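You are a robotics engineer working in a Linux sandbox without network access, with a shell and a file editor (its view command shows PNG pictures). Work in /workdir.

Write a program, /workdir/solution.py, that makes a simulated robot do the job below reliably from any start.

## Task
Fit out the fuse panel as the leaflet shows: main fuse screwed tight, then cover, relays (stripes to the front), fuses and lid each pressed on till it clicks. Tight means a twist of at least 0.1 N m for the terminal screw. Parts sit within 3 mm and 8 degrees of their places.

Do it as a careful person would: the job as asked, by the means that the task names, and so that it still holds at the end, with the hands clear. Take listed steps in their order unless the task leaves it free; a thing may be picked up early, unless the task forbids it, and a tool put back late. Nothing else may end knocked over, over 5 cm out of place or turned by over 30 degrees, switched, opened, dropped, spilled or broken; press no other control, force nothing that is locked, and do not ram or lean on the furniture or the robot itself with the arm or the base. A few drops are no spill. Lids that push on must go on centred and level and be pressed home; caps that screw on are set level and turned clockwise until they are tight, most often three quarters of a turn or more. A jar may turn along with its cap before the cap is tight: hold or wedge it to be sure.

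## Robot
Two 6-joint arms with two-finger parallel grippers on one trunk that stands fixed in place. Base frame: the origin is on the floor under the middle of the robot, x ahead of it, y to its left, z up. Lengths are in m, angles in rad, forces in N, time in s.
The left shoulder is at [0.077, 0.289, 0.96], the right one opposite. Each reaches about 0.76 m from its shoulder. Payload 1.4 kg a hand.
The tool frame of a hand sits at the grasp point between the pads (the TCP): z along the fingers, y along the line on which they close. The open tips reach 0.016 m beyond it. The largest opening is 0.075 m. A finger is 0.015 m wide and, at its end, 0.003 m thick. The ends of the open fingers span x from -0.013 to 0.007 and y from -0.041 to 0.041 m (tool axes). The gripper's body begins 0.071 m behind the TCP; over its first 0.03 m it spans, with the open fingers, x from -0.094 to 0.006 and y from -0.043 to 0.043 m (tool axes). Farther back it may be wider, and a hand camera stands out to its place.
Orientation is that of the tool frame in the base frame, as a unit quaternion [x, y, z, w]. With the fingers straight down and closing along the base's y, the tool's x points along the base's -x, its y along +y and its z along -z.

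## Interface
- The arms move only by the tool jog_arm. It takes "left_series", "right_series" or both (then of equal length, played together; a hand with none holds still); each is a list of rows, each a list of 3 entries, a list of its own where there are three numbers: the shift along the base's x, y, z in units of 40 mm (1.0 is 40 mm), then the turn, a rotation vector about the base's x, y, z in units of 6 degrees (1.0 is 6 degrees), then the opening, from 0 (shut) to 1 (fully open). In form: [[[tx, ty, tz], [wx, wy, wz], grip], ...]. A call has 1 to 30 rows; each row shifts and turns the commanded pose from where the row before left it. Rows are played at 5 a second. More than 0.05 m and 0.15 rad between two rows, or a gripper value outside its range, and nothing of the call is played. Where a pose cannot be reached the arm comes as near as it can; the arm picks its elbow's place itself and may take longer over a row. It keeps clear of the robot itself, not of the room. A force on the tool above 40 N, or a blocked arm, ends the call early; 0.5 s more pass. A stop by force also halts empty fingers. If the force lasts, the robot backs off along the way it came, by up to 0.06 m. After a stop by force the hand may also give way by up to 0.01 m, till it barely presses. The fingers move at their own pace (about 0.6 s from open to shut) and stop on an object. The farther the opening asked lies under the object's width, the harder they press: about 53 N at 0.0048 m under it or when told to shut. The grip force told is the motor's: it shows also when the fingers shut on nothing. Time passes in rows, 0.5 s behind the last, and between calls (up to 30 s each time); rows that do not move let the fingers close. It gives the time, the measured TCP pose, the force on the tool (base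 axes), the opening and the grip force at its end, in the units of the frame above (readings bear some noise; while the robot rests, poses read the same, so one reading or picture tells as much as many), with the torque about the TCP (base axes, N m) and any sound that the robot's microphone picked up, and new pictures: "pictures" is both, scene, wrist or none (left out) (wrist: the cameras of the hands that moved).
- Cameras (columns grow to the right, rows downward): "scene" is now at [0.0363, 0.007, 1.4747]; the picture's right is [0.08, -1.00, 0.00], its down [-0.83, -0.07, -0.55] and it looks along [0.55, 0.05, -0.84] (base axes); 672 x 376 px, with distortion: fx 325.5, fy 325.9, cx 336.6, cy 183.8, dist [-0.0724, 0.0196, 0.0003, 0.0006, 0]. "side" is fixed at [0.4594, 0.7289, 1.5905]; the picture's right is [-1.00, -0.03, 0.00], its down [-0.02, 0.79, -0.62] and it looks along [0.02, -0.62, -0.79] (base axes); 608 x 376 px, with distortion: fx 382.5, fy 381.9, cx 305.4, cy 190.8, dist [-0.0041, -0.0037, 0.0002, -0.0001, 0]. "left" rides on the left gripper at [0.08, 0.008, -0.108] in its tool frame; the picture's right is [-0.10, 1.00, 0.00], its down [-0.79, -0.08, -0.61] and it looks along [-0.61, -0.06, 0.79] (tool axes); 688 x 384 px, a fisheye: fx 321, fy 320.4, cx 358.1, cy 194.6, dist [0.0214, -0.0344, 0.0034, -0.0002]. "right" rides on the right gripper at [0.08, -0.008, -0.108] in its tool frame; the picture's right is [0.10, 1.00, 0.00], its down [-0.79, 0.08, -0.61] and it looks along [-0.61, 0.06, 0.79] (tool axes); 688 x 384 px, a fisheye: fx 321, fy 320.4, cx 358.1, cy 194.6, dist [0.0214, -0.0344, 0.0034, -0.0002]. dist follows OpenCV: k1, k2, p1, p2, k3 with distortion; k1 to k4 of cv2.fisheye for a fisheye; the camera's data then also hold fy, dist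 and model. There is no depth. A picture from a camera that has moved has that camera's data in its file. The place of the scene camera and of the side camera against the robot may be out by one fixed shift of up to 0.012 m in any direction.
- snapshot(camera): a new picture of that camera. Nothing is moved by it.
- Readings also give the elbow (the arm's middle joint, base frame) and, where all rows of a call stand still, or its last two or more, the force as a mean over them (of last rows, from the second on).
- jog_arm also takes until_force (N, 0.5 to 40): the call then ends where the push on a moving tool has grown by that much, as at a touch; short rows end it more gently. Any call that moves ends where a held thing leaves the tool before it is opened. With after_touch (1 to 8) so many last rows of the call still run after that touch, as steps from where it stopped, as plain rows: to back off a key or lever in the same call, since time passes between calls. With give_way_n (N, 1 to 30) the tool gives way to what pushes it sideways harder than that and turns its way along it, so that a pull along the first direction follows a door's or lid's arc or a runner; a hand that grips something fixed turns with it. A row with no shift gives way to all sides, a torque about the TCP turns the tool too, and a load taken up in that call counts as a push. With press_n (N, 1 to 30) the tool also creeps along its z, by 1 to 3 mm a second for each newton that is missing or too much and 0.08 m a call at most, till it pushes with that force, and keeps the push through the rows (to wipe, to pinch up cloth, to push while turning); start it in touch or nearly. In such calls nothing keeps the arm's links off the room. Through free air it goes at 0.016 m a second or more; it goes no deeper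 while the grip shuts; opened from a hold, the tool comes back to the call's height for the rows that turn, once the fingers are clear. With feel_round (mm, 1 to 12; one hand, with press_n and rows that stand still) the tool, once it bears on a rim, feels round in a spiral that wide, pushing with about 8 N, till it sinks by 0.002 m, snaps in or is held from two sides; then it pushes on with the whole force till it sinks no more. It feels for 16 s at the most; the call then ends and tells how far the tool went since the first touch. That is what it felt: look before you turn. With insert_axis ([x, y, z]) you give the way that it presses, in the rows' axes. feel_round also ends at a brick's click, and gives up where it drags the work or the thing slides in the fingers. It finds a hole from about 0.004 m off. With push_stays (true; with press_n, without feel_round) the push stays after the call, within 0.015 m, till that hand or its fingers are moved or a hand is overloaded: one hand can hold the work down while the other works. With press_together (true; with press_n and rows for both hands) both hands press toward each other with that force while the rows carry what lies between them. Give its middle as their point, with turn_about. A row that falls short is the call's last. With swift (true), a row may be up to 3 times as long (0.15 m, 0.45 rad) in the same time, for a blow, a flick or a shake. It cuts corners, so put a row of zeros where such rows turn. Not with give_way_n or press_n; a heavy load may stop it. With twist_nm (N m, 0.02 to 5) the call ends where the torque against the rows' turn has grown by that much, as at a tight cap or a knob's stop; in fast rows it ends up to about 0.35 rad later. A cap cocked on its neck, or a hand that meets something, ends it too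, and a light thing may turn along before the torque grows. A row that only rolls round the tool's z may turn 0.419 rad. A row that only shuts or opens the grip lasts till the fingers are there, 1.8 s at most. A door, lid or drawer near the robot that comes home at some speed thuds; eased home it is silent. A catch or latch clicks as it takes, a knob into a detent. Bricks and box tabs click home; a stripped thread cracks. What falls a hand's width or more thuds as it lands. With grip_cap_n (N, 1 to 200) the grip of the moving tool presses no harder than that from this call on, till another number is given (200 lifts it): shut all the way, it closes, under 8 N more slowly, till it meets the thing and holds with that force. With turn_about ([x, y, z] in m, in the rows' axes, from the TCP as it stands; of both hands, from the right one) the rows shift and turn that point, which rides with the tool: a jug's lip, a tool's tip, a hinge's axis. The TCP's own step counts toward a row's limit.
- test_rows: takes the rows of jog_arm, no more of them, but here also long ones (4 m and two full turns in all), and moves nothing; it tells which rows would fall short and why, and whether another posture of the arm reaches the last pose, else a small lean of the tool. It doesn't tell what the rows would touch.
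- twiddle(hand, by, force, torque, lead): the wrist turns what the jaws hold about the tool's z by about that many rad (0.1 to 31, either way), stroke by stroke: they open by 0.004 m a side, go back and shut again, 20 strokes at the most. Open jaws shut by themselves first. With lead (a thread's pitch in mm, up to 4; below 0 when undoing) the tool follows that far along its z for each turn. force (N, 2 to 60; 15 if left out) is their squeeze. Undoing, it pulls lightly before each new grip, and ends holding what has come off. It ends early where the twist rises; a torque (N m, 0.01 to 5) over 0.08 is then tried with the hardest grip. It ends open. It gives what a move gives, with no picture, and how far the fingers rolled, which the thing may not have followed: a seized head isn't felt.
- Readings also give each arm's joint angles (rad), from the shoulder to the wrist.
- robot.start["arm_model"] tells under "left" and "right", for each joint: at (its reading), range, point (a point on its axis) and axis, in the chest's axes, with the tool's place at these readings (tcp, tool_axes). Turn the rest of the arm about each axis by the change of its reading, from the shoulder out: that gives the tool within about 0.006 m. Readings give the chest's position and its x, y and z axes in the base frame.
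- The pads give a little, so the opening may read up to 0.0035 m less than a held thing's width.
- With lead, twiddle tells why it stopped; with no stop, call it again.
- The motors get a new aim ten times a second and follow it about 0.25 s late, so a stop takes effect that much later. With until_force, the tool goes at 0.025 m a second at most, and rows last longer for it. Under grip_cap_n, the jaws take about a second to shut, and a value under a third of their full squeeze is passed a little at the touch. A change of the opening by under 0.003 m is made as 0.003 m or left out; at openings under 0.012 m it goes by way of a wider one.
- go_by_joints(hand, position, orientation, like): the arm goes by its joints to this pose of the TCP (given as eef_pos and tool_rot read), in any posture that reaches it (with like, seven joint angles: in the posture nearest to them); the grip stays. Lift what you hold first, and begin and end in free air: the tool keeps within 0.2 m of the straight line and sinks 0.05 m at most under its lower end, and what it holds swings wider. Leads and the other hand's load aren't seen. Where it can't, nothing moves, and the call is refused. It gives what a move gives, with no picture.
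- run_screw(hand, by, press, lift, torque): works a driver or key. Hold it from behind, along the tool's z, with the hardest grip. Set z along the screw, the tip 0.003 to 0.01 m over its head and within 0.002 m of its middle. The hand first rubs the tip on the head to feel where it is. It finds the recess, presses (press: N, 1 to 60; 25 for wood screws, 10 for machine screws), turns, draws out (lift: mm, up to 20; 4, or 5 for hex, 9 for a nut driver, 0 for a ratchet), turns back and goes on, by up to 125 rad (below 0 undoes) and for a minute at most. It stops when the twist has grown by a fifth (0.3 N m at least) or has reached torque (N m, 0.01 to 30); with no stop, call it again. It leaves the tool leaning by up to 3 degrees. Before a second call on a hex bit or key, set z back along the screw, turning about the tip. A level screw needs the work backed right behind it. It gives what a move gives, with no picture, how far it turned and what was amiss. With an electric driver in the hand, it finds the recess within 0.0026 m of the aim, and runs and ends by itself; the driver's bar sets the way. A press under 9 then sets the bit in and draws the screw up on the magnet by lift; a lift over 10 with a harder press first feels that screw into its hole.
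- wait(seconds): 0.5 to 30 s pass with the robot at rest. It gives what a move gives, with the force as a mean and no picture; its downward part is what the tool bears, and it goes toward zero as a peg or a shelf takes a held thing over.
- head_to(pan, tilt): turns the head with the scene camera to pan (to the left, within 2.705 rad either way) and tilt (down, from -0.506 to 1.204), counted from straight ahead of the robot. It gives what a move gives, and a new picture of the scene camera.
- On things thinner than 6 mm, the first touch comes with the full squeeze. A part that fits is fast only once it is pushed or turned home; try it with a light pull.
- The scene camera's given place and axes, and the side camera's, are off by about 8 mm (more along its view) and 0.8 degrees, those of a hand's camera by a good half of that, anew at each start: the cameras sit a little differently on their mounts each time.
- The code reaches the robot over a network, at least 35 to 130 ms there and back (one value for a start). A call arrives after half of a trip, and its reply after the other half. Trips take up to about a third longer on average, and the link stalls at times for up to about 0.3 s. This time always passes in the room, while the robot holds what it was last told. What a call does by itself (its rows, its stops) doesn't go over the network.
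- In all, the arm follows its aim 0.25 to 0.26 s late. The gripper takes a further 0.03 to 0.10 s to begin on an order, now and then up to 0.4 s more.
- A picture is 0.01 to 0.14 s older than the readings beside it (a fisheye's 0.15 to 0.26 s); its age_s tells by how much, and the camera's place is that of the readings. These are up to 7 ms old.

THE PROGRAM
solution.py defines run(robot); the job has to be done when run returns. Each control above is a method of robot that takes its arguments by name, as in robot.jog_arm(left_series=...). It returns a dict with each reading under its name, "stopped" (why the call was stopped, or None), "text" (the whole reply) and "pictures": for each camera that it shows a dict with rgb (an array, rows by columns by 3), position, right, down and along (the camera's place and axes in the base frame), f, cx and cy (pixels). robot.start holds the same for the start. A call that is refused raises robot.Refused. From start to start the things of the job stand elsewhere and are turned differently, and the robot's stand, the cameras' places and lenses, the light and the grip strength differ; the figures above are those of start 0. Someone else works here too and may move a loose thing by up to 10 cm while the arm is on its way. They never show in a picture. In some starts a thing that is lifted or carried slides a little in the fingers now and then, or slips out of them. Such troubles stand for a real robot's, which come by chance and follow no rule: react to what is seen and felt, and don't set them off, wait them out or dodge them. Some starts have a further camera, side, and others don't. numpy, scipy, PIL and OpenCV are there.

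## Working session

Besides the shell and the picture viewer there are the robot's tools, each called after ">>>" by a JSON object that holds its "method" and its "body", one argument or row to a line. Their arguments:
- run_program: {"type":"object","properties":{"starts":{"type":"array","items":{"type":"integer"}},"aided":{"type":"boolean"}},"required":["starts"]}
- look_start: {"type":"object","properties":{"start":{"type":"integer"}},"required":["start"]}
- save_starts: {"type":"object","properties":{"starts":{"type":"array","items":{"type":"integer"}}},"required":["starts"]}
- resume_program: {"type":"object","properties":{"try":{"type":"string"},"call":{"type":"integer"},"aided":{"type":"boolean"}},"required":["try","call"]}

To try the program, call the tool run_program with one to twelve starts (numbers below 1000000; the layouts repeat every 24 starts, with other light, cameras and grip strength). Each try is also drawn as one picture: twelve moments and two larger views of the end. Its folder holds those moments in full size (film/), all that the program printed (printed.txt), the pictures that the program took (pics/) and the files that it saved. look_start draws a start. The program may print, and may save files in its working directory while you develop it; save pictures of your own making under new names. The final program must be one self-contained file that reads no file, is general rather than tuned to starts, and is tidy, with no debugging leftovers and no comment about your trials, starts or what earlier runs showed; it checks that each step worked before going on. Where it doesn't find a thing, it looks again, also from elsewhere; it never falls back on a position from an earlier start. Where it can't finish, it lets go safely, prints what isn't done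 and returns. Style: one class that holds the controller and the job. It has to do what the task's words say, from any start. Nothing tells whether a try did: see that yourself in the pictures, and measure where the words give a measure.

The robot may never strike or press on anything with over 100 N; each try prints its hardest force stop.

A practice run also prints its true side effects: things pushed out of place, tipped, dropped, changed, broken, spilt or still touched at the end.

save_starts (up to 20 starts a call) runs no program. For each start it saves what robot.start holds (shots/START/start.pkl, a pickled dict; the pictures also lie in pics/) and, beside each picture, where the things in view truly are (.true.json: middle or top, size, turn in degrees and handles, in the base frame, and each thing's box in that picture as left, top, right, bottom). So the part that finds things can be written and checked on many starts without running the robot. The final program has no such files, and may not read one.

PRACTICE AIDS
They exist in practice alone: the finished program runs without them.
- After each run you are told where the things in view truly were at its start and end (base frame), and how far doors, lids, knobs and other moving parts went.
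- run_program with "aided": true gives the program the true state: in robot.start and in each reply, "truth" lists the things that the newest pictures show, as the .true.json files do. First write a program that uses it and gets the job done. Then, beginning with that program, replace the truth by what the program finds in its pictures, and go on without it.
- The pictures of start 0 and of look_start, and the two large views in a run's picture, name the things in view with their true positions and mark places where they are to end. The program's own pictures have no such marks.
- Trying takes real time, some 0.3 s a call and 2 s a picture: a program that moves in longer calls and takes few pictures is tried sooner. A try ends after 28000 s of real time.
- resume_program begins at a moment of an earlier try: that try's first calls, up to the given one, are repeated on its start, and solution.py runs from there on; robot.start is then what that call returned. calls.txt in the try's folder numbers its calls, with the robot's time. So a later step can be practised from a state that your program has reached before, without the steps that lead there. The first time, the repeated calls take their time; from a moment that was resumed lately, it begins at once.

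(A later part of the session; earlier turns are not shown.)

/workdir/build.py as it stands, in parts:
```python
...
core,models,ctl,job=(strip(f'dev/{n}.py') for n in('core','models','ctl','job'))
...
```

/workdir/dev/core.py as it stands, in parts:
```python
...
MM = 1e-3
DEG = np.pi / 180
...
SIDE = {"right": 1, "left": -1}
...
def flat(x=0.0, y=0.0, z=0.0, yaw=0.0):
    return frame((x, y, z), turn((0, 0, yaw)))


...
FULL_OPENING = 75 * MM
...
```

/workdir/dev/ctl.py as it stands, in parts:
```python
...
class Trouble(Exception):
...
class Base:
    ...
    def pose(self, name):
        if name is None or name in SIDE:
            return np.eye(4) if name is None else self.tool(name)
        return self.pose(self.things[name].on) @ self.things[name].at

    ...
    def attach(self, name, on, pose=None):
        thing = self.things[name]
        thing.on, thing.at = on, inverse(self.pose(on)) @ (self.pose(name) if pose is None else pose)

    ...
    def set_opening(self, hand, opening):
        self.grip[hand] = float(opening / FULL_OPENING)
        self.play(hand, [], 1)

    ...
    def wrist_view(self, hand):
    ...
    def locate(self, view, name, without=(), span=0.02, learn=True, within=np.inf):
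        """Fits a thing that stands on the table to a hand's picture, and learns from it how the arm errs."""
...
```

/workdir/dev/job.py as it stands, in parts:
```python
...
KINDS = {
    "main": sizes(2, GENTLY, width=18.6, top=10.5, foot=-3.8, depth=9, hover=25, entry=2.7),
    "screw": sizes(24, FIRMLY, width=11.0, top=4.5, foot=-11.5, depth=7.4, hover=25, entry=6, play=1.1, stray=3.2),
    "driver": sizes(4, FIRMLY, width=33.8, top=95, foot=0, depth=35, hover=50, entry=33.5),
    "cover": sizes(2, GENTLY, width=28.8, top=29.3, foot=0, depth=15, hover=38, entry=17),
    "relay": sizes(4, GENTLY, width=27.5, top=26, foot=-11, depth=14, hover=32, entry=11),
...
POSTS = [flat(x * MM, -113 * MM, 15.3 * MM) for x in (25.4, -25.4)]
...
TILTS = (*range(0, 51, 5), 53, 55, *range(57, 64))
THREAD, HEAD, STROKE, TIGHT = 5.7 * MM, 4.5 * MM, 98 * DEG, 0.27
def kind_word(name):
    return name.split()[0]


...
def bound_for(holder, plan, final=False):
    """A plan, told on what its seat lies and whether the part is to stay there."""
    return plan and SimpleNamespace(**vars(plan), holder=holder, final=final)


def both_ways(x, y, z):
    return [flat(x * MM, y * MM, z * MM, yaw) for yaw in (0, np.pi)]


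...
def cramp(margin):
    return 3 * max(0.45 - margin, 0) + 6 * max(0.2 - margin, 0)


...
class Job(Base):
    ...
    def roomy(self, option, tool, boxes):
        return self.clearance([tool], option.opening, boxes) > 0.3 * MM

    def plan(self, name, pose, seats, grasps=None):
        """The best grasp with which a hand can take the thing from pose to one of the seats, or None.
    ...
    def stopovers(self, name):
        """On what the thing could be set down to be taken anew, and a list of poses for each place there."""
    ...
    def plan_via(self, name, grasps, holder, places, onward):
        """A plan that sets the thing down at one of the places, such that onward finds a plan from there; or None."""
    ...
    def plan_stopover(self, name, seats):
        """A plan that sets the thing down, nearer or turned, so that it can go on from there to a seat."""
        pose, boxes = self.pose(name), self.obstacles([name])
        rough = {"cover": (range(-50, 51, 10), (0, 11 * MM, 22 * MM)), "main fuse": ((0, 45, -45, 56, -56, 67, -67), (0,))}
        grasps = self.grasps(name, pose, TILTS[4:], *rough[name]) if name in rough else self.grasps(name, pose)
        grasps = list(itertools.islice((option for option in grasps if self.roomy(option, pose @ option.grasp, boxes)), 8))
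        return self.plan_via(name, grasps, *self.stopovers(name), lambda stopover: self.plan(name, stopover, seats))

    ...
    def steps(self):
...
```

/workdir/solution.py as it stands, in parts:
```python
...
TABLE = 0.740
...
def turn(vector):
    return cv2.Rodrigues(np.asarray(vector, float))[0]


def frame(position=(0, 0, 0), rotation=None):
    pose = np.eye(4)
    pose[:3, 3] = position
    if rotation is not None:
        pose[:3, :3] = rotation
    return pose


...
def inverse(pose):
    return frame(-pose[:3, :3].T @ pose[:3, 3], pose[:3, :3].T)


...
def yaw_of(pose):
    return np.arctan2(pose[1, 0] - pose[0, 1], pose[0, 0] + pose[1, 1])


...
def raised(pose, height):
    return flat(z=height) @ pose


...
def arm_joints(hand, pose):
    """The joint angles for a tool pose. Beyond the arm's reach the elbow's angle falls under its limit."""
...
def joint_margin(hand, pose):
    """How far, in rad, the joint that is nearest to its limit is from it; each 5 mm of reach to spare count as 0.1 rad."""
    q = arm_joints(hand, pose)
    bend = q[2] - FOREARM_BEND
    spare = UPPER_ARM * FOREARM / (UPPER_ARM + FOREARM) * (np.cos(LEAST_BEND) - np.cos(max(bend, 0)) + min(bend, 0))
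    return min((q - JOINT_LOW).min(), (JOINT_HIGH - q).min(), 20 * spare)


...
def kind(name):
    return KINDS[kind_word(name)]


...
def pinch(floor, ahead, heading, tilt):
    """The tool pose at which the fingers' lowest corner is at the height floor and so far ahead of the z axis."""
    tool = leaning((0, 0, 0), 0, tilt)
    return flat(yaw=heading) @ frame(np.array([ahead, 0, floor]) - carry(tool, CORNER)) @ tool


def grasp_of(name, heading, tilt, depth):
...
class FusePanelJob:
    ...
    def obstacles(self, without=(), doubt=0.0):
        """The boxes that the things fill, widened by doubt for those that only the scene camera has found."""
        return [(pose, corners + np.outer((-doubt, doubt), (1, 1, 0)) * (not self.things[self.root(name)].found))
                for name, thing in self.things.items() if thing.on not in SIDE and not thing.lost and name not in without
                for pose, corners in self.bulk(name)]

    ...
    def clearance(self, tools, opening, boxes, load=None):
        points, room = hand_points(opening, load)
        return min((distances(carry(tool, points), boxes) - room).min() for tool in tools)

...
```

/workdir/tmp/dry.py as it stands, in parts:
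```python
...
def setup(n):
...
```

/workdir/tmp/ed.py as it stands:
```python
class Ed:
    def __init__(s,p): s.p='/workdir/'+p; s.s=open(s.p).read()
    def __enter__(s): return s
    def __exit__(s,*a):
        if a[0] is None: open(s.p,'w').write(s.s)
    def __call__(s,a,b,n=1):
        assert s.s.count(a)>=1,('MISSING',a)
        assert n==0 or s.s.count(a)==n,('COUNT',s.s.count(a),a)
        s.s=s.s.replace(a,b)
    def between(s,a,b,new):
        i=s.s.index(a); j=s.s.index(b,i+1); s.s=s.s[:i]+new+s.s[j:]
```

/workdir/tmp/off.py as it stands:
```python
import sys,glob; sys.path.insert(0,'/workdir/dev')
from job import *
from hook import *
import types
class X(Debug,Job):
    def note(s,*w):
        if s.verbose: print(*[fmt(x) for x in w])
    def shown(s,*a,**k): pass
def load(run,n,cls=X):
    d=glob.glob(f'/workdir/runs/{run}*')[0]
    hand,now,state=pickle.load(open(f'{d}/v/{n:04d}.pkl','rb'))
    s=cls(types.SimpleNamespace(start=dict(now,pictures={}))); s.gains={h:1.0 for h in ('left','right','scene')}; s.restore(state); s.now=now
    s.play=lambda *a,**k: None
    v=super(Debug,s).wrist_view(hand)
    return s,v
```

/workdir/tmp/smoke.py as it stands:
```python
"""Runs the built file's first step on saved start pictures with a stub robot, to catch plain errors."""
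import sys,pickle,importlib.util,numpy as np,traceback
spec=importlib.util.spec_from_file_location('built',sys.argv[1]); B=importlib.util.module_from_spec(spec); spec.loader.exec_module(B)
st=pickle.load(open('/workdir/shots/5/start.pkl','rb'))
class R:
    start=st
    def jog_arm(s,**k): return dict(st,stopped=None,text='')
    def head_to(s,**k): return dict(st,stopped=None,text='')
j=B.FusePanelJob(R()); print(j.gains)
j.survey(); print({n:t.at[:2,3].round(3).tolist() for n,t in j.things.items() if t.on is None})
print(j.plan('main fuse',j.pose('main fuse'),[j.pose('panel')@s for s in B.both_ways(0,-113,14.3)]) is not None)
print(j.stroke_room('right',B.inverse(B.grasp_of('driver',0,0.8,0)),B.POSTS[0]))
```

View /workdir/tmp/a.png

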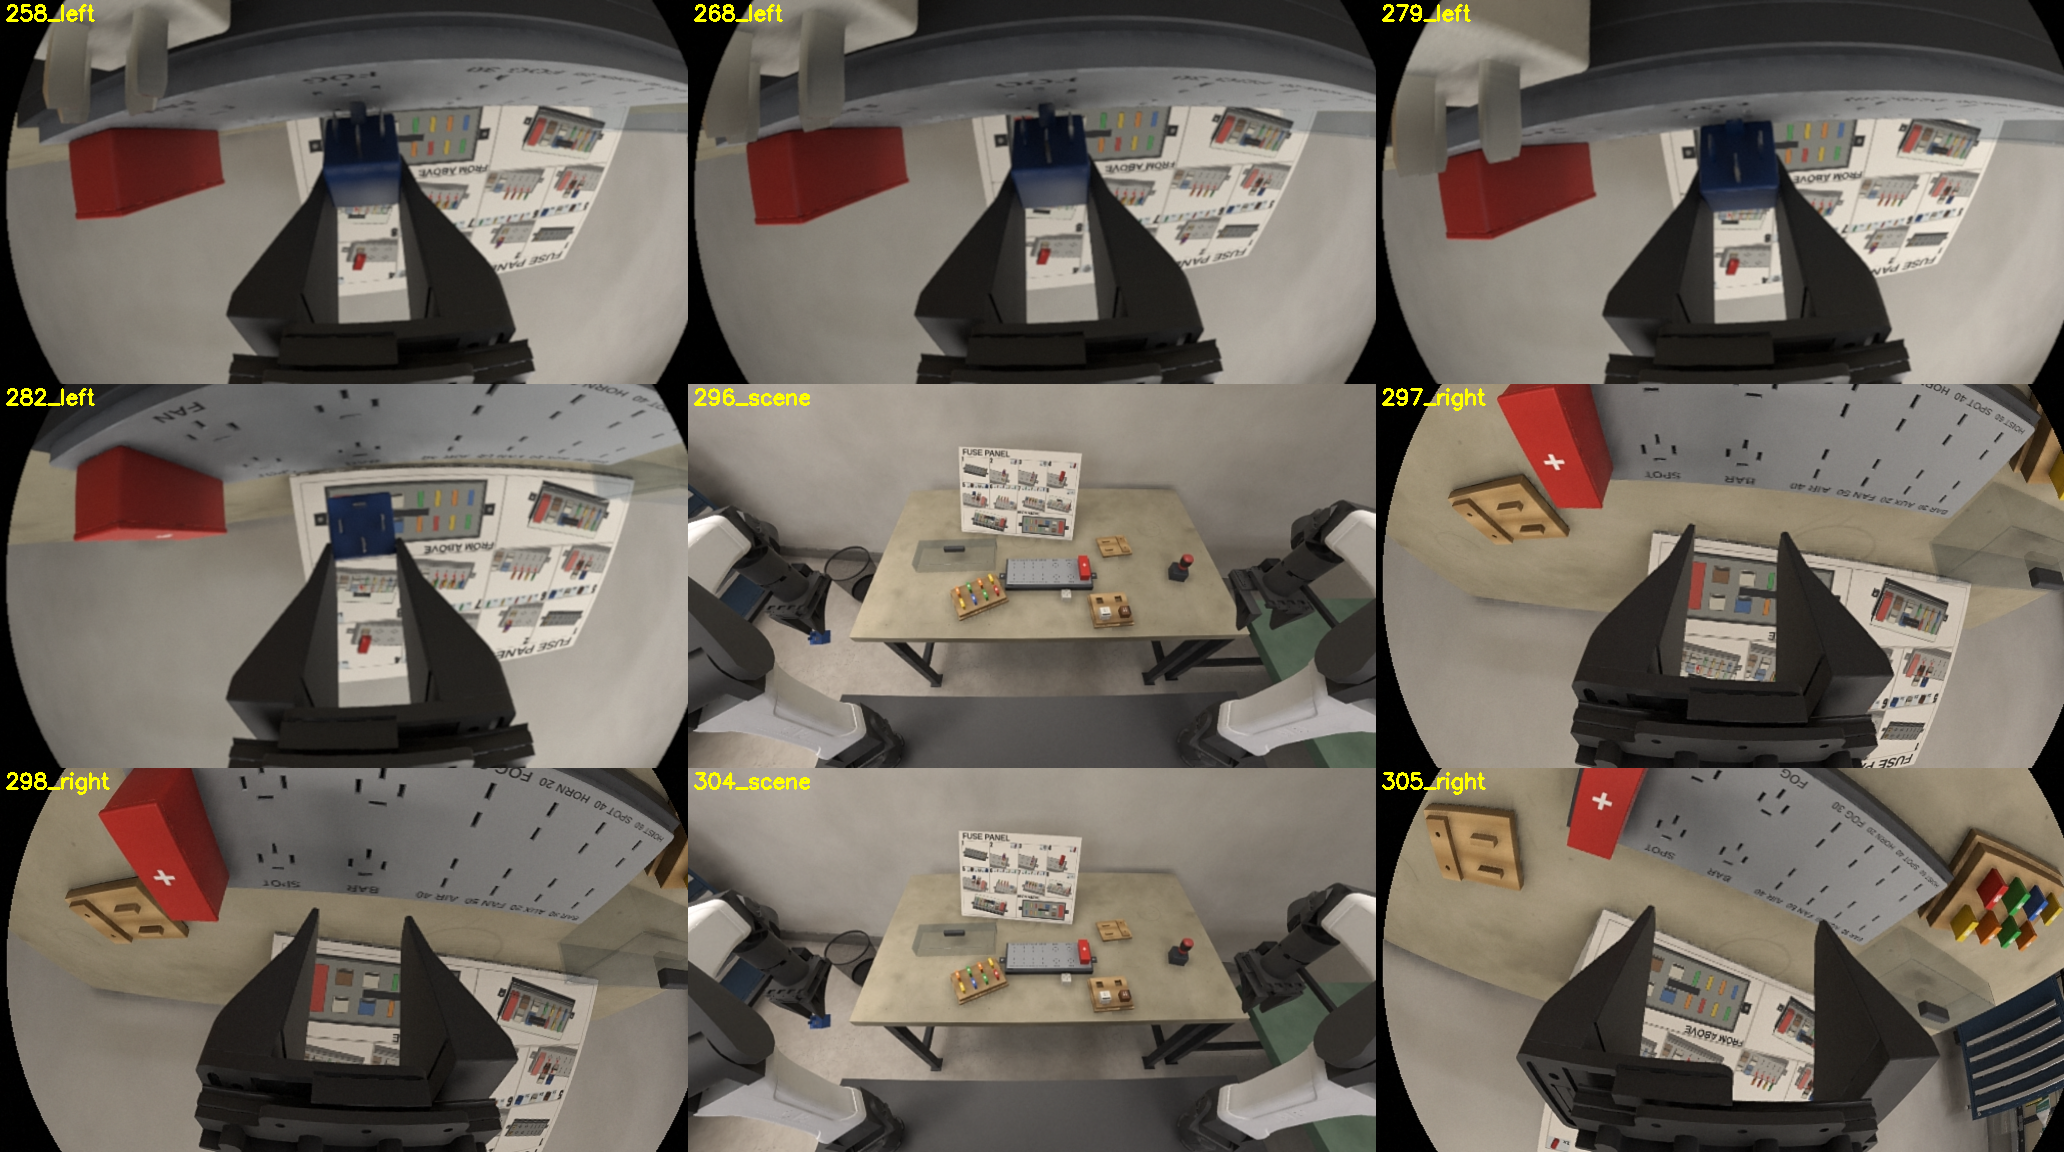

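View /workdir/tmp/b.png

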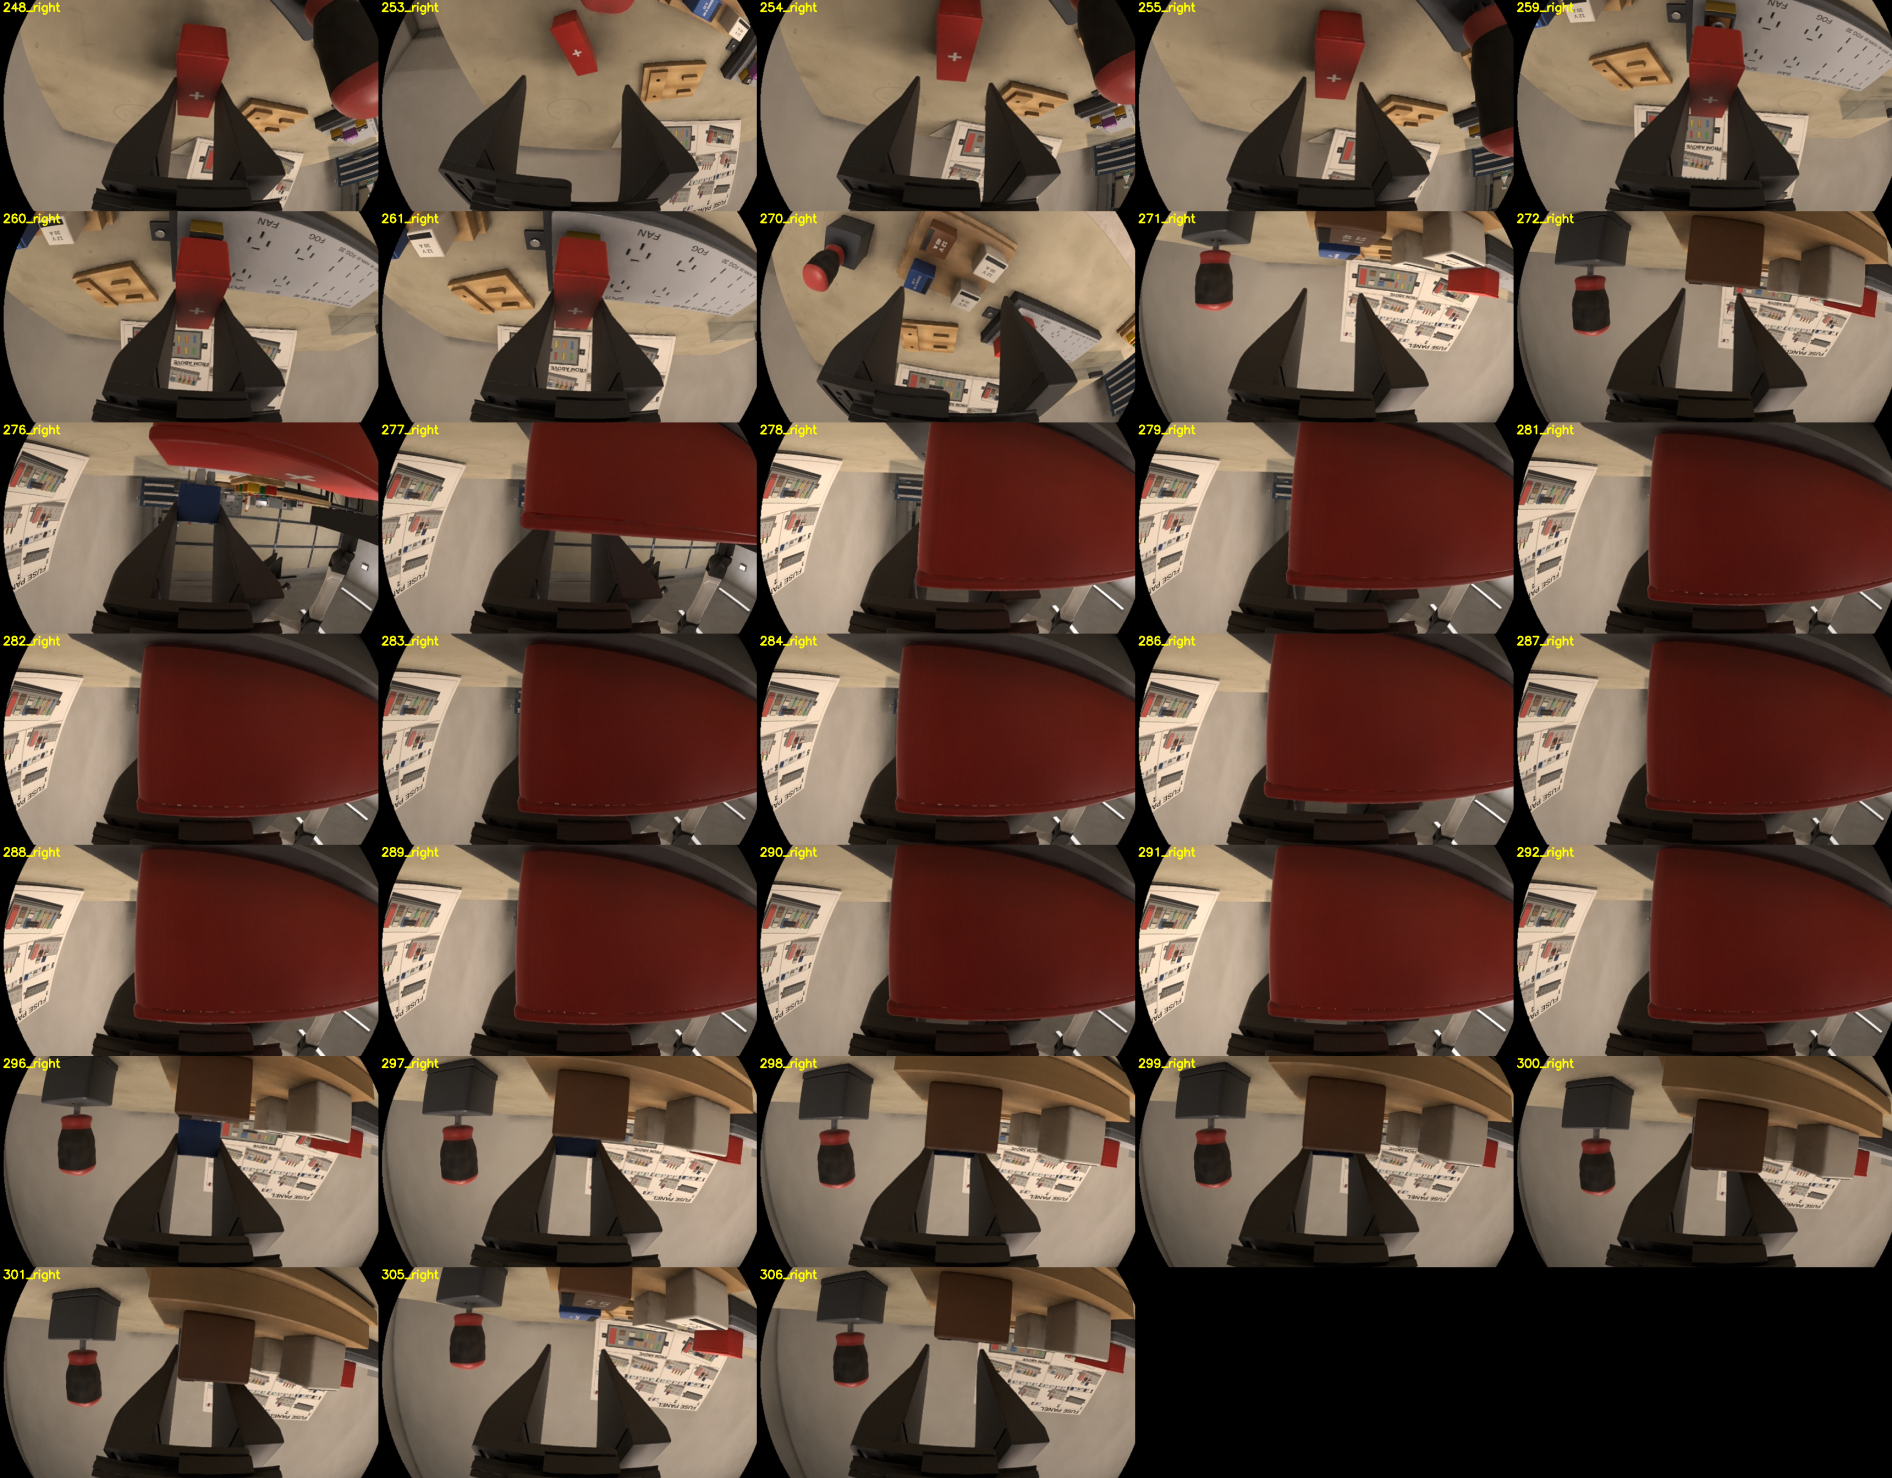

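```bash
cd /workdir/tmp && cat > dry2.py <<'E'
from dry import *
def tag(p): return f'{p.hand[0].upper()}{p.tilt/DEG:.0f}/c{p.cost:.1f}' if p else 'none'
for n in map(int,sys.argv[1:]):
    s,miss=setup(n); out=[]; t0=time.time()
    def fetch(name,seats):
        seats=[s.pose('panel')@x for x in seats]; p=s.plan(name,s.pose(name),seats); t=tag(p)
        if not p or p.cost>1.3 and name!='lid':
            th=s.things[name]; old=th.on,th.at
            q=s.plan_stopover(name,seats)
            if q: s.attach(name,q.holder,q.seat); p2=s.plan(name,s.pose(name),seats); t+=f'[{tag(q)} sk{q.skew/DEG:.0f} m{q.margin:.2f} {q.seat[0,3]:.2f},{q.seat[1,3]:.2f} {tag(p2)}]'; p=p or p2
            else: t+='[no via]'
        if not name.startswith('fuse') or '[' in t: out.append(name[0]+':'+t)
        s.attach(name,'panel',p.seat if p else seats[0]); s.things[name].fast=True
    s.click_in=fetch
    fetch("main fuse", [flat(0, -113 * MM, 14.3 * MM, yaw) for yaw in (0, np.pi)])
    for k,post in enumerate(POSTS): s.attach(f'screw {k}','panel',s.pose('panel')@post)
    for k,(label,f) in enumerate(s.steps()):
        if k>=7: f()
    print(n,' '.join(out),f'{time.time()-t0:.0f}s',flush=True)
E
export OMP_NUM_THREADS=1 OPENBLAS_NUM_THREADS=1; (timeout 200 python dry2.py 0 1 2 3 4 5 6 7 8 9 10 11 > d1.txt 2>&1 & timeout 200 python dry2.py 12 13 14 15 16 17 18 19 20 21 22 23 > d2.txt 2>&1; wait); cat d1.txt d2.txt
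```

```text
0 m:R40/c0.4 c:R30/c0.3 r:L50/c0.6 r:R40/c0.4 r:R35/c0.4 r:R30/c0.4 l:L35/c0.3 3s
1 m:none[R60/c4.5 sk45 m0.09 0.62,-0.05 R40/c0.4] c:R35/c1.2 r:R50/c0.6 r:R45/c0.5 r:R40/c0.4 r:none[R20/c0.2 sk0 m0.83 0.58,-0.30 R35/c0.3] l:L50/c0.6 24s
2 m:R25/c0.2 c:R50/c0.6 r:R40/c0.4 r:R25/c0.2 r:R20/c0.1 r:R15/c0.0 l:L25/c0.2 2s
3 m:R25/c0.2 c:none[R45/c1.8 sk30 m0.54 0.56,-0.43 R15/c0.0] r:R40/c0.5 r:R25/c0.2 r:R20/c0.1 r:R15/c0.2 l:L25/c0.2 11s
4 m:none[R50/c2.7 sk45 m0.42 0.56,0.06 R40/c0.4] c:R35/c1.0 r:R63/c2.7[R20/c0.1 sk0 m0.83 0.56,-0.34 R45/c0.5] r:R40/c0.4 r:R35/c0.4 r:R25/c0.7 l:L35/c0.3 26s
5 m:R30/c0.3 c:R57/c1.0 r:R60/c2.3[R15/c0.0 sk0 m0.74 0.57,-0.38 R35/c0.3] r:R30/c0.3 r:R25/c0.2 r:R20/c0.1 l:L45/c0.5 19s
6 m:R40/c0.4 c:R30/c0.3 r:R45/c0.5 r:R25/c0.2 r:R20/c0.1 r:R15/c0.0 l:L25/c0.2 2s
7 m:R45/c1.2 c:R53/c0.7 r:R63/c3.3[R15/c0.0 sk0 m0.76 0.56,-0.28 R30/c0.3] r:R30/c0.3 r:R20/c0.1 r:R20/c0.1 l:L45/c0.5 11s
8 m:R15/c0.0 c:R15/c0.0 r:R20/c0.2 r:R15/c0.0 r:R15/c0.0 r:R10/c0.2 l:L20/c0.1 1s
9 m:R35/c0.3 c:R50/c0.6 r:L55/c0.7 r:L45/c0.5 r:L35/c0.3 r:R40/c0.4 l:L30/c0.3 2s
10 m:R25/c0.2 c:R35/c0.4 r:R50/c0.6 r:R30/c0.3 r:R25/c0.3 r:R20/c0.1 l:L20/c0.1 2s
11 m:R25/c0.2 c:R35/c0.3 r:R45/c0.5 r:R25/c0.2 r:R20/c0.1 r:R15/c0.0 l:L25/c0.2 1s
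12 m:R40/c0.4 c:R35/c0.9 r:R63/c2.5[R20/c0.1 sk0 m0.83 0.58,-0.20 R45/c0.5] r:R40/c0.4 r:R35/c0.4 r:R30/c0.3 l:L30/c0.3 48s
13 m:R40/c0.4 c:R35/c0.4 r:L63/c1.2 r:R30/c0.3 r:R25/c0.2 r:R20/c0.1 l:L45/c0.5 3s
14 m:R30/c0.3 c:none[R58/c4.7 sk-50 m0.08 0.54,-0.42 R30/c0.3] r:L53/c0.7 r:R40/c0.4 r:L30/c0.3 r:R30/c0.3 l:L30/c0.3 7s
15 m:R30/c0.3 c:none[R59/c1.3 sk-10 m0.47 0.59,-0.34 R30/c0.3] r:L61/c0.8 r:R40/c0.4 r:L35/c0.3 r:R30/c0.3 l:L40/c0.4 11s
16 m:R20/c0.1 c:R15/c0.0 r:R25/c0.2 r:R15/c0.0 r:R15/c0.0 r:R15/c0.0 l:L20/c0.1 1s
17 m:R20/c0.1 c:none[R25/c0.6 sk-10 m0.71 0.59,-0.38 R20/c0.1] r:R40/c0.4 r:R20/c0.1 r:R15/c0.1 r:R15/c0.0 l:L40/c0.4 6s
18 m:R25/c0.2 c:R45/c0.5 r:R40/c0.4 r:R25/c0.2 r:R20/c0.1 r:R15/c0.0 l:L25/c0.2 1s
19 m:none[R60/c3.0 sk45 m0.37 0.62,0.01 R45/c0.5] c:R53/c0.7 r:none[R15/c0.0 sk0 m0.71 0.54,-0.12 L50/c0.6] r:R50/c0.6 r:R50/c0.6 r:R40/c0.4 l:L45/c0.5 35s
20 m:R35/c0.3 c:R15/c0.0 r:R40/c0.4 r:R20/c0.1 r:R20/c0.1 r:R15/c0.0 l:L25/c0.2 1s
21 m:R15/c0.0 c:R10/c0.1 r:R15/c0.0 r:R15/c0.0 r:R15/c0.0 r:R5/c1.2 l:L20/c0.2 2s
22 m:R25/c0.2 c:R10/c0.5 r:R40/c0.5 r:R25/c0.2 r:R20/c0.1 r:R15/c0.0 l:L30/c0.3 2s
23 m:R20/c0.1 c:none[R53/c1.8 sk-20 m1.06 0.56,-0.37 R15/c0.0] r:R40/c0.5 r:R25/c0.2 r:R20/c0.1 r:R15/c0.0 l:L25/c0.2 8s
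```

```bash
cd /workdir && for s in 84 85 86 87; do stat -c '%y' runs/072_start$s/solution.py runs/072_start$s/film.png | cut -c12-19 | tr '\n' ' '; echo; done; cd tmp && cat > sl.py <<'E'
from dry import *
def scan(n,name,cands):
    s,_=setup(n); pose=s.pose(name)
    if n==14: print(pose[:2,3],yaw_of(pose)/DEG); s.things[name].at=pose=flat(0.744,-0.316,TABLE,85*DEG)
    size=kind(name); boxes=s.obstacles([name])
    for slope in (0,10,20):
      res=[]
      for side,tilt,skew,back,sg in itertools.product(range(2),np.array([30,40,45,50,55,58,61])*DEG,np.array(cands[0])*DEG,cands[1],(1,-1)):
        spot=flat(yaw=side*np.pi)@flat(-back); depth=9*MM if skew else size.depth
        across=(size.width+(depth*np.tan(tilt)+12*MM*np.cos(tilt))*abs(np.sin(skew)))/np.cos(skew)
        g=grasp_of(name,skew,tilt,depth)
        if name=='main fuse' and skew: g=pinch(size.top-depth,MM,skew,tilt); across=size.width*np.cos(skew)+27.8*MM*abs(np.sin(skew))
        P=frame((0,0,size.top-depth/2)); g=spot@P@frame(rotation=turn(sg*slope*DEG*np.array([np.cos(skew),np.sin(skew),0])))@inverse(P)@g
        if across<70*MM:
            m=min(joint_margin('right',raised(pose@g,l)) for l in (0,0.04))
            if m>-0.3: res.append((round(m,2),round(tilt/DEG),round(skew/DEG),back,sg,round(s.clearance([pose@g],min(across+0.011,0.075),boxes)/MM,1),np.round(arm_joints('right',pose@g),2)))
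      res.sort(key=lambda r:-r[0]); print(n,name,'slope',slope)
      for r in [r for r in res if r[5]>0.3][:6]: print('   ',r)
scan(14,'cover',(range(-50,51,10),(0,0.011,0.022)))
scan(1,'main fuse',((0,45,-45,56,-56,67,-67),(0,)))
E
timeout 100 python sl.py
```

```text
05:13:19 00:00:00 
05:13:21 00:00:00 
05:13:18 00:00:00 
05:13:20 00:00:00 
[ 0.74 -0.32] 85.0
14 cover slope 0
    (np.float64(0.08), 58, -50, 0, 1, np.float64(5.7), array([-0.16,  1.40,  0.63,  0.26,  0.94, -0.47]))
    (np.float64(0.08), 58, -50, 0, -1, np.float64(5.7), array([-0.16,  1.40,  0.63,  0.26,  0.94, -0.47]))
    (np.float64(0.06), 58, -50, 0.011, 1, np.float64(5.7), array([-0.18,  1.42,  0.60,  0.28,  0.92, -0.49]))
    (np.float64(0.06), 58, -50, 0.011, -1, np.float64(5.7), array([-0.18,  1.42,  0.60,  0.28,  0.92, -0.49]))
    (np.float64(0.03), 58, -50, 0.022, 1, np.float64(5.7), array([-0.20,  1.43,  0.56,  0.31,  0.91, -0.51]))
    (np.float64(0.03), 58, -50, 0.022, -1, np.float64(5.7), array([-0.20,  1.43,  0.56,  0.31,  0.91, -0.51]))
14 cover slope 10
    (np.float64(0.46), 58, -50, 0, -1, np.float64(2.8), array([-0.13,  1.28,  0.91,  0.03,  1.04, -0.57]))
    (np.float64(0.44), 58, -50, 0.011, -1, np.float64(2.8), array([-0.15,  1.28,  0.90,  0.04,  1.03, -0.58]))
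    (np.float64(0.42), 58, -50, 0.022, -1, np.float64(2.8), array([-0.17,  1.29,  0.89,  0.06,  1.01, -0.60]))
    (np.float64(0.32), 55, -50, 0, -1, np.float64(11.5), array([-0.12,  1.30,  0.83,  0.14,  1.08, -0.59]))
    (np.float64(0.3), 55, -50, 0.011, -1, np.float64(11.5), array([-0.14,  1.31,  0.82,  0.15,  1.06, -0.60]))
    (np.float64(0.28), 55, -50, 0.022, -1, np.float64(11.5), array([-0.16,  1.31,  0.80,  0.17,  1.05, -0.62]))
14 cover slope 20
    (np.float64(0.62), 55, -50, 0, -1, np.float64(6.8), array([-0.09,  1.22,  1.04, -0.07,  1.19, -0.68]))
    (np.float64(0.62), 55, -50, 0.011, -1, np.float64(6.8), array([-0.11,  1.22,  1.04, -0.06,  1.17, -0.69]))
    (np.float64(0.61), 55, -50, 0.022, -1, np.float64(6.8), array([-0.13,  1.22,  1.03, -0.05,  1.15, -0.71]))
    (np.float64(0.47), 50, -50, 0, -1, np.float64(6.8), array([-0.07,  1.25,  0.92,  0.09,  1.26, -0.69]))
    (np.float64(0.46), 50, -50, 0.011, -1, np.float64(6.8), array([-0.09,  1.25,  0.92,  0.09,  1.24, -0.71]))
    (np.float64(0.46), 50, -50, 0.022, -1, np.float64(6.8), array([-0.11,  1.25,  0.92,  0.10,  1.23, -0.72]))
1 main fuse slope 0
    (np.float64(-0.02), 58, 45, 0, 1, np.float64(2.6), array([ 0.13,  1.49,  0.48,  0.19,  1.27, -0.20]))
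    (np.float64(-0.02), 58, 45, 0, -1, np.float64(2.6), array([ 0.13,  1.49,  0.48,  0.19,  1.27, -0.20]))
    (np.float64(-0.23), 55, 45, 0, 1, np.float64(2.6), array([ 0.13,  1.61,  0.20,  0.41,  1.28, -0.21]))
    (np.float64(-0.23), 55, 45, 0, -1, np.float64(2.6), array([ 0.13,  1.61,  0.20,  0.41,  1.28, -0.21]))
1 main fuse slope 10
    (np.float64(0.16), 58, 45, 0, -1, np.float64(0.6), array([ 0.17,  1.40,  0.68,  0.05,  1.39, -0.32]))
    (np.float64(-0.02), 55, 45, 0, -1, np.float64(0.7), array([ 0.17,  1.47,  0.49,  0.22,  1.41, -0.32]))
    (np.float64(-0.23), 58, 45, 0, 1, np.float64(0.6), array([ 0.09,  1.63,  0.19,  0.36,  1.15, -0.08]))
1 main fuse slope 20
```

```bash
cd /workdir && python - <<'E'
import sys
sys.path.insert(0,'/workdir/tmp')
from ed import Ed
with Ed('dev/job.py') as e:
    e('''    def grasps(self, name, pose, tilts=TILTS, skews=(0,), backs=(0,)):
        """The grasps of a thing at pose that an arm can reach, the best first. Taken askew, the main fuse is held
        from corner to corner, while the cover turns as the fingers shut. A grasp may also lie nearer to the thing's end."""
        size, options = kind(name), []
        for hand, side, tilt, skew, back in itertools.product(SIDE, range(size.sides), np.array(tilts) * DEG, np.array(skews) * DEG, backs):
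            spot = flat(yaw=side * 2 * np.pi / size.sides) @ flat(-back)
            depth = 9 * MM if skew else size.depth
''','''    def grasps(self, name, pose, tilts=TILTS, skews=(0,), backs=(0,), slopes=(0,)):
        """The grasps of a thing at pose that an arm can reach, the best first. Taken askew, the main fuse is held
        from corner to corner, while the cover turns as the fingers shut. A grasp may also lie nearer to the thing's end,
        and its closing line may slope."""
        size, options = kind(name), []
        angles = (np.array(column) * DEG for column in (tilts, skews, slopes))
        for hand, side, tilt, skew, slope, back in itertools.product(SIDE, range(size.sides), *angles, backs):
            spot = flat(yaw=side * 2 * np.pi / size.sides) @ flat(-back)
            depth = 9 * MM + size.width / 2 * abs(slope) * (name == "cover") if skew else size.depth
''')
    e('''            if joint_margin(hand, pose @ grasp) > -0.3 and across < 70 * MM:
''','''            if slope:
                pivot = spot @ flat(z=size.top - depth / 2, yaw=skew)
                grasp = pivot @ frame(rotation=turn((slope, 0, 0))) @ inverse(pivot) @ grasp
            if across < 70 * MM and joint_margin(hand, pose @ grasp) > -0.3:
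''')
    e('''                if margin > 0.04:
                    options.append(SimpleNamespace(
                        hand=hand, grasp=grasp, hold=hold, tilt=tilt, skew=skew, margin=margin, widths=(least - 5 * MM, across + 2.5 * MM),
                        opening=min(across + 11 * MM, FULL_OPENING), cost=cramp(margin) + abs(tilt - 15 * DEG) + 2.5 * abs(skew) + 10 * back))
''','''                # Over a relay, a very flat hand has its camera down among the other parts.
                cost = abs(tilt - 15 * DEG) + 10 * max(tilt - 50 * DEG, 0) * (size is KINDS["relay"])
                if margin > 0.04:
                    options.append(SimpleNamespace(
                        hand=hand, grasp=grasp, hold=hold, tilt=tilt, skew=skew, margin=margin, widths=(least - 5 * MM, across + 2.5 * MM),
                        opening=min(across + 11 * MM, FULL_OPENING), cost=cost + cramp(margin) + 2.5 * abs(skew) + 3 * abs(slope) + 10 * back))
''')
    e.between('    def plan_stopover(self','    def plan_righting','''    def plan_stopover(self, name, seats, within=np.inf):
        """A plan that sets the thing down, nearer or turned, so that it can go on from there to a seat within a cost."""
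        pose, boxes = self.pose(name), self.obstacles([name])

        def onward(stopover):
            return self.plan(name, stopover, seats, [option for option in self.grasps(name, stopover) if option.cost < within])

        for choices in ROUGH_GRASPS.get(name, [()]):
            grasps = (option for option in self.grasps(name, pose, *choices) if self.roomy(option, pose @ option.grasp, boxes))
            plan = self.plan_via(name, list(itertools.islice(grasps, 8)), *self.stopovers(name), onward)
            if plan:
                return plan
        return None

''')
    e('''THREAD, HEAD, STROKE''','''# Tilts, skews, shifts toward an end and slopes with which a part may be taken to a stopover; sloping grasps come last.
ROUGH_GRASPS = {name: [(TILTS[4:], skews, backs), (TILTS[9:], skews, (0,), (10, -10, 20, -20))] for name, skews, backs in (
    ("cover", range(-50, 51, 10), (0, 11 * MM, 22 * MM)), ("main fuse", (0, 45, -45, 56, -56, 67, -67), (0,)))}
THREAD, HEAD, STROKE''')
    e('''            # A thing that lies askew is first set down where it comes to rest level.
            plan = (thing.askew and self.plan_stopover(name, places) or bound_for("panel", self.plan(name, self.pose(name), places), final=True)
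                    or self.plan_stopover(name, places))
''','''            plan = bound_for("panel", self.plan(name, self.pose(name), places), final=True)
            # A thing that lies askew is first set down where it comes to rest level; a relay, where it can be taken much better.
            if thing.askew or not plan:
                plan = self.plan_stopover(name, places) or plan
            elif kind_word(name) == "relay" and plan.tilt > 51 * DEG and plan.cost > 1.3:
                plan = self.plan_stopover(name, places, min(plan.cost - 0.6, 1.3)) or plan
''')
    e('''        self.locate(self.wrist_view(hand), "panel", [name])
''','''        if self.opening(hand) > 5 * MM:
            self.set_opening(hand, min(self.opening(hand) + 15 * MM, FULL_OPENING))
            self.attach(name, None)
            self.things[name].lost = True
            raise Trouble(f"the {name} has tipped over")
        self.locate(self.wrist_view(hand), "panel", [name])
''')
    e('f"a {colour} relay"','f"relay ({colour})"'); e('f"a {colour} fuse"','f"fuse ({colour})"')
E
grep -n "def plan_stopover" -B22 -A22 dev/job.py; grep -n "def between" -A8 tmp/ed.py
```

```text
546-        spots = table_grid(panel[:3, 3], (0.16, 0.5), 0.02).reshape(-1, 3)
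547-        columns = [(pose, corners + [[0, 0, -1], [0, 0, 1]]) for pose, corners in self.obstacles([name, "leaflet"])]
548-        room = distances(spots + (0, 0, 0.2), columns) - np.hypot(*np.ptp(points, axis=0)[:2]) / 2
549-        base = min((arm_base(hand) for hand in SIDE), key=lambda base: np.linalg.norm(base - self.pose(name)[:3, 3]))
550-        away = (spots - base)[:, :2]
551-        cost = np.linalg.norm(spots - self.pose(name)[:3, 3], axis=1) + 2 * np.abs(np.hypot(*away.T) - 0.5) - 3 * np.minimum(room, 0.04)
552-        return [[flat(*spots[k], np.arctan2(*away[k, ::-1]) + yaw * DEG) @ rest for yaw in range(0, 360, 30)]
553-                for k in np.argsort(cost) if room[k] > 0.012][:60:3]
554-
555-    def plan_via(self, name, grasps, holder, places, onward):
556-        """A plan that sets the thing down at one of the places, such that onward finds a plan from there; or None."""
557-        plans = []
558-        for poses in places if grasps else ():
559-            for stopover in poses:
560-                first = self.plan(name, self.pose(name), [stopover], grasps)
561-                second = first and onward(stopover)
562-                if second:
563-                    plans.append((first.cost + second.cost, first))
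564-            if len(plans) > 8:
565-                break
566-        return bound_for(holder, min(plans, key=lambda plan: plan[0])[1]) if plans else None
567-
568:    def plan_stopover(self, name, seats, within=np.inf):
569-        """A plan that sets the thing down, nearer or turned, so that it can go on from there to a seat within a cost."""
570-        pose, boxes = self.pose(name), self.obstacles([name])
571-
572-        def onward(stopover):
573-            return self.plan(name, stopover, seats, [option for option in self.grasps(name, stopover) if option.cost < within])
574-
575-        for choices in ROUGH_GRASPS.get(name, [()]):
576-            grasps = (option for option in self.grasps(name, pose, *choices) if self.roomy(option, pose @ option.grasp, boxes))
577-            plan = self.plan_via(name, list(itertools.islice(grasps, 8)), *self.stopovers(name), onward)
578-            if plan:
579-                return plan
580-        return None
581-
582-    def plan_righting(self, name, seats):
583-        """The next move toward standing a fallen part up: to a place where it stands, or else onto its side, or else to a handier place."""
584-        (holder, uprights), here = self.stopovers(name), self.pose(name)
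585-        sides = [self.free_spots(name, rest)[:10] for rest in fallen_kind(name).sides]
586-
587-        def toward(places, pose):
588-            return places and self.plan(name, pose, sum(places, []), self.square_grasps(name, pose, places[0][0]))
589-
590-        def upright(pose):
10:    def between(s,a,b,new):
11-        i=s.s.index(a); j=s.s.index(b,i+1); s.s=s.s[:i]+new+s.s[j:]
```

```bash
cd /workdir && python - <<'E'
import sys
sys.path.insert(0,'/workdir/tmp')
from ed import Ed
with Ed('dev/job.py') as e:
    e('''        thing, places = self.things[name], [self.pose("panel") @ seat for seat in seats]
        for _ in range(8):''','''        thing, places = self.things[name], [self.pose("panel") @ seat for seat in seats]
        for count in range(8):''')
    e('''plan.tilt > 51 * DEG and plan.cost > 1.3:''','''plan.tilt > 51 * DEG and plan.cost > 1.3 and count < 3:''')
E
cd tmp; cat > dry3.py <<'E'
from dry import *
def tag(p): return f'{p.hand[0].upper()}{p.tilt/DEG:.0f}/c{p.cost:.1f}/m{p.margin:.2f}'
for arg in sys.argv[1:]:
    n,_,far=arg.partition('+'); n=int(n)
    s,miss=setup(n); out=[]; t0=time.time()
    if far:
        k='cover' if n==14 else 'tray'; s.things[k].at=flat(float(far)*MM)@s.things[k].at
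    class Done(Exception): pass
    def take(name,p):
        out.append(name[0]+':'+tag(p)+('' if p.final else f'>({p.seat[0,3]:.2f},{p.seat[1,3]:.2f},sk{p.skew/DEG:.0f},sl{np.arcsin(p.grasp[2,1])/DEG:.0f})'))
        s.attach(name,p.holder,p.seat)
        if p.final: raise Done
    s.take=take
    def go(name,seats):
        try: s.fetch(name,seats)
        except Done: pass
        except Trouble as t: out.append(f'!!{t}')
        s.things[name].fast=True
    s.click_in=go
    if n in (1,): go("main fuse", both_ways(0,-113,14.3))
    else:
        s.attach('main fuse','panel',s.pose('panel')@flat(0,-0.113,0.0143))
        for k,post in enumerate(POSTS): s.attach(f'screw {k}','panel',s.pose('panel')@post)
        steps=list(s.steps())
        if far: steps[7][1]()
        else:
            s.attach('cover','panel',s.pose('panel')@flat(0,-0.113,0)); steps[8][1]()
    print(arg,' '.join(out),f'{time.time()-t0:.0f}s',flush=True)
E
export OMP_NUM_THREADS=1 OPENBLAS_NUM_THREADS=1; (timeout 110 python dry3.py 13 14+5 15 9 14+18 7 > d1.txt 2>&1 & timeout 110 python dry3.py 12 1+4 4 5 > d2.txt 2>&1; wait); cat d1.txt d2.txt
```

```text
13 r:R30/c1.7/m0.16 1s
14+5 c:R55/c3.9/m0.30>(0.58,-0.34,sk-40,sl-20) c:R30/c0.3/m0.58 7s
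15 r:R15/c0.0/m0.80>(0.45,-0.02,sk0,sl0) r:L35/c0.3/m0.97 43s
9 r:R15/c0.0/m0.53>(0.44,0.01,sk0,sl0) r:L30/c0.3/m0.51 24s
14+18 c:R55/c5.6/m0.05>(0.58,-0.34,sk-40,sl-20) c:R30/c0.3/m0.58 5s
7 r:R15/c0.0/m0.76>(0.56,-0.28,sk0,sl0) r:R30/c0.3/m0.64 12s
12 r:R20/c0.1/m0.83>(0.58,-0.20,sk0,sl0) r:R45/c0.5/m0.74 35s
1+4 m:R59/c4.6/m0.13>(0.62,-0.05,sk45,sl-10) m:R40/c0.4/m0.69 4s
4 r:R20/c0.1/m0.83>(0.56,-0.34,sk0,sl0) r:R45/c0.5/m1.04 25s
5 r:R15/c0.0/m0.74>(0.57,-0.38,sk0,sl0) r:R35/c0.3/m0.70 19s
```

```bash
cd /workdir && python - <<'E'
import sys
sys.path.insert(0,'/workdir/tmp')
from ed import Ed
with Ed('dev/job.py') as e:
    e('''plan.tilt > 51 * DEG and plan.cost > 1.3 and count < 3:''','''plan.cost > 1.3 and count < 3:''')
    e('''            return self.plan(name, stopover, seats, [option for option in self.grasps(name, stopover) if option.cost < within])
''','''            second = self.plan(name, stopover, seats, [option for option in self.grasps(name, stopover) if option.cost < within])
            return second and second.cost < within and second
''')
E
python build.py solution.py; python tmp/smoke.py solution.py | tail -2; (cd tmp; OMP_NUM_THREADS=1 timeout 45 python dry3.py 13) ; ls -l --time-style=full-iso runs/072_start84/pics | awk '{print $7,$9}' | sed -n '2~50p'; ls -l --time-style=full-iso runs/072_start84 | awk '{print $7,$9}'; for r in runs/06[5-9]* runs/07*; do echo -n "$r "; stat -c '%y' $r/solution.py $r/dbg.txt 2>/dev/null| cut -c12-19 | tr '\n' ' '; tail -1 $r/calls.txt; done
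```

```text
2166 lines
True
[np.float64(-0.8554228770089838), np.float64(1.378598565543758)]
13 r:R15/c0.0/m0.83>(0.55,-0.24,sk0,sl0) r:R35/c0.3/m0.76 9s
00:00:00.000000000 000_left.json
00:00:00.000000000 043_right.json
00:00:00.000000000 087_right.json
00:00:00.000000000 143_right.json
00:00:00.000000000 202_right.json
00:00:00.000000000 271_right.json
00:00:00.000000000 311_right.json
00:00:00.000000000 376_left.json
00:00:00.000000000 446_left.json
 
00:00:00.000000000 calls.txt
06:02:12.113858204 film
00:00:00.000000000 film.png
06:00:37.459259646 pics
06:01:13.738090981 printed.txt
05:13:19.607811440 solution.py
runs/065_start62 22:02:15 22:12:45 179 540.2 s jog_arm
runs/066_start28 22:15:07 22:49:26 126 780.2 s jog_arm
runs/066_start32 22:15:06 22:41:26 132 547.9 s jog_arm
runs/066_start51 22:15:07 22:42:53 122 557.0 s jog_arm
runs/066_start73 22:15:06 22:52:50 145 693.2 s jog_arm
runs/067_start39 23:13:45 00:20:51 365 1300.5 s jog_arm
runs/067_start57 23:13:45 00:14:34 409 1056.0 s jog_arm
runs/067_start69 23:13:46 00:00:56 385 902.8 s jog_arm
runs/067_start72 23:13:46 00:03:33 390 937.7 s jog_arm
runs/068_start28 00:38:17 01:24:28 209 847.7 s jog_arm
runs/068_start32 00:38:17 01:25:01 180 715.4 s jog_arm
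runs/068_start51 00:38:16 01:00:02 129 424.7 s jog_arm
runs/068_start73 00:38:15 00:54:18 106 317.7 s jog_arm
runs/069_start28 01:32:49 01:58:28 151 499.5 s jog_arm
runs/069_start32 01:32:50 01:51:06 110 394.0 s jog_arm
runs/069_start51 01:32:49 01:50:41 102 382.7 s jog_arm
runs/069_start73 01:32:48 01:59:50 155 567.8 s jog_arm
runs/070_start76 02:09:15 03:54:23 417 1632.6 s jog_arm
runs/070_start77 02:09:21 03:15:19 315 885.2 s jog_arm
runs/070_start78 02:09:20 03:20:24 408 1020.1 s jog_arm
runs/070_start79 02:09:21 03:27:35 456 1134.7 s jog_arm
runs/071_start80 04:11:14 04:59:03 393 870.4 s jog_arm
runs/071_start81 04:11:13 05:06:51 390 1019.2 s jog_arm
runs/071_start82 04:11:14 04:19:38 67 195.8 s jog_arm
runs/071_start83 04:11:15 05:03:32 389 1009.9 s jog_arm
runs/072_start84 05:13:19 443 987.0 s jog_arm
runs/072_start85 05:13:21 297 870.5 s jog_arm
runs/072_start86 05:13:18 196 551.3 s head_to
runs/072_start87 05:13:20 403 972.4 s jog_arm
```

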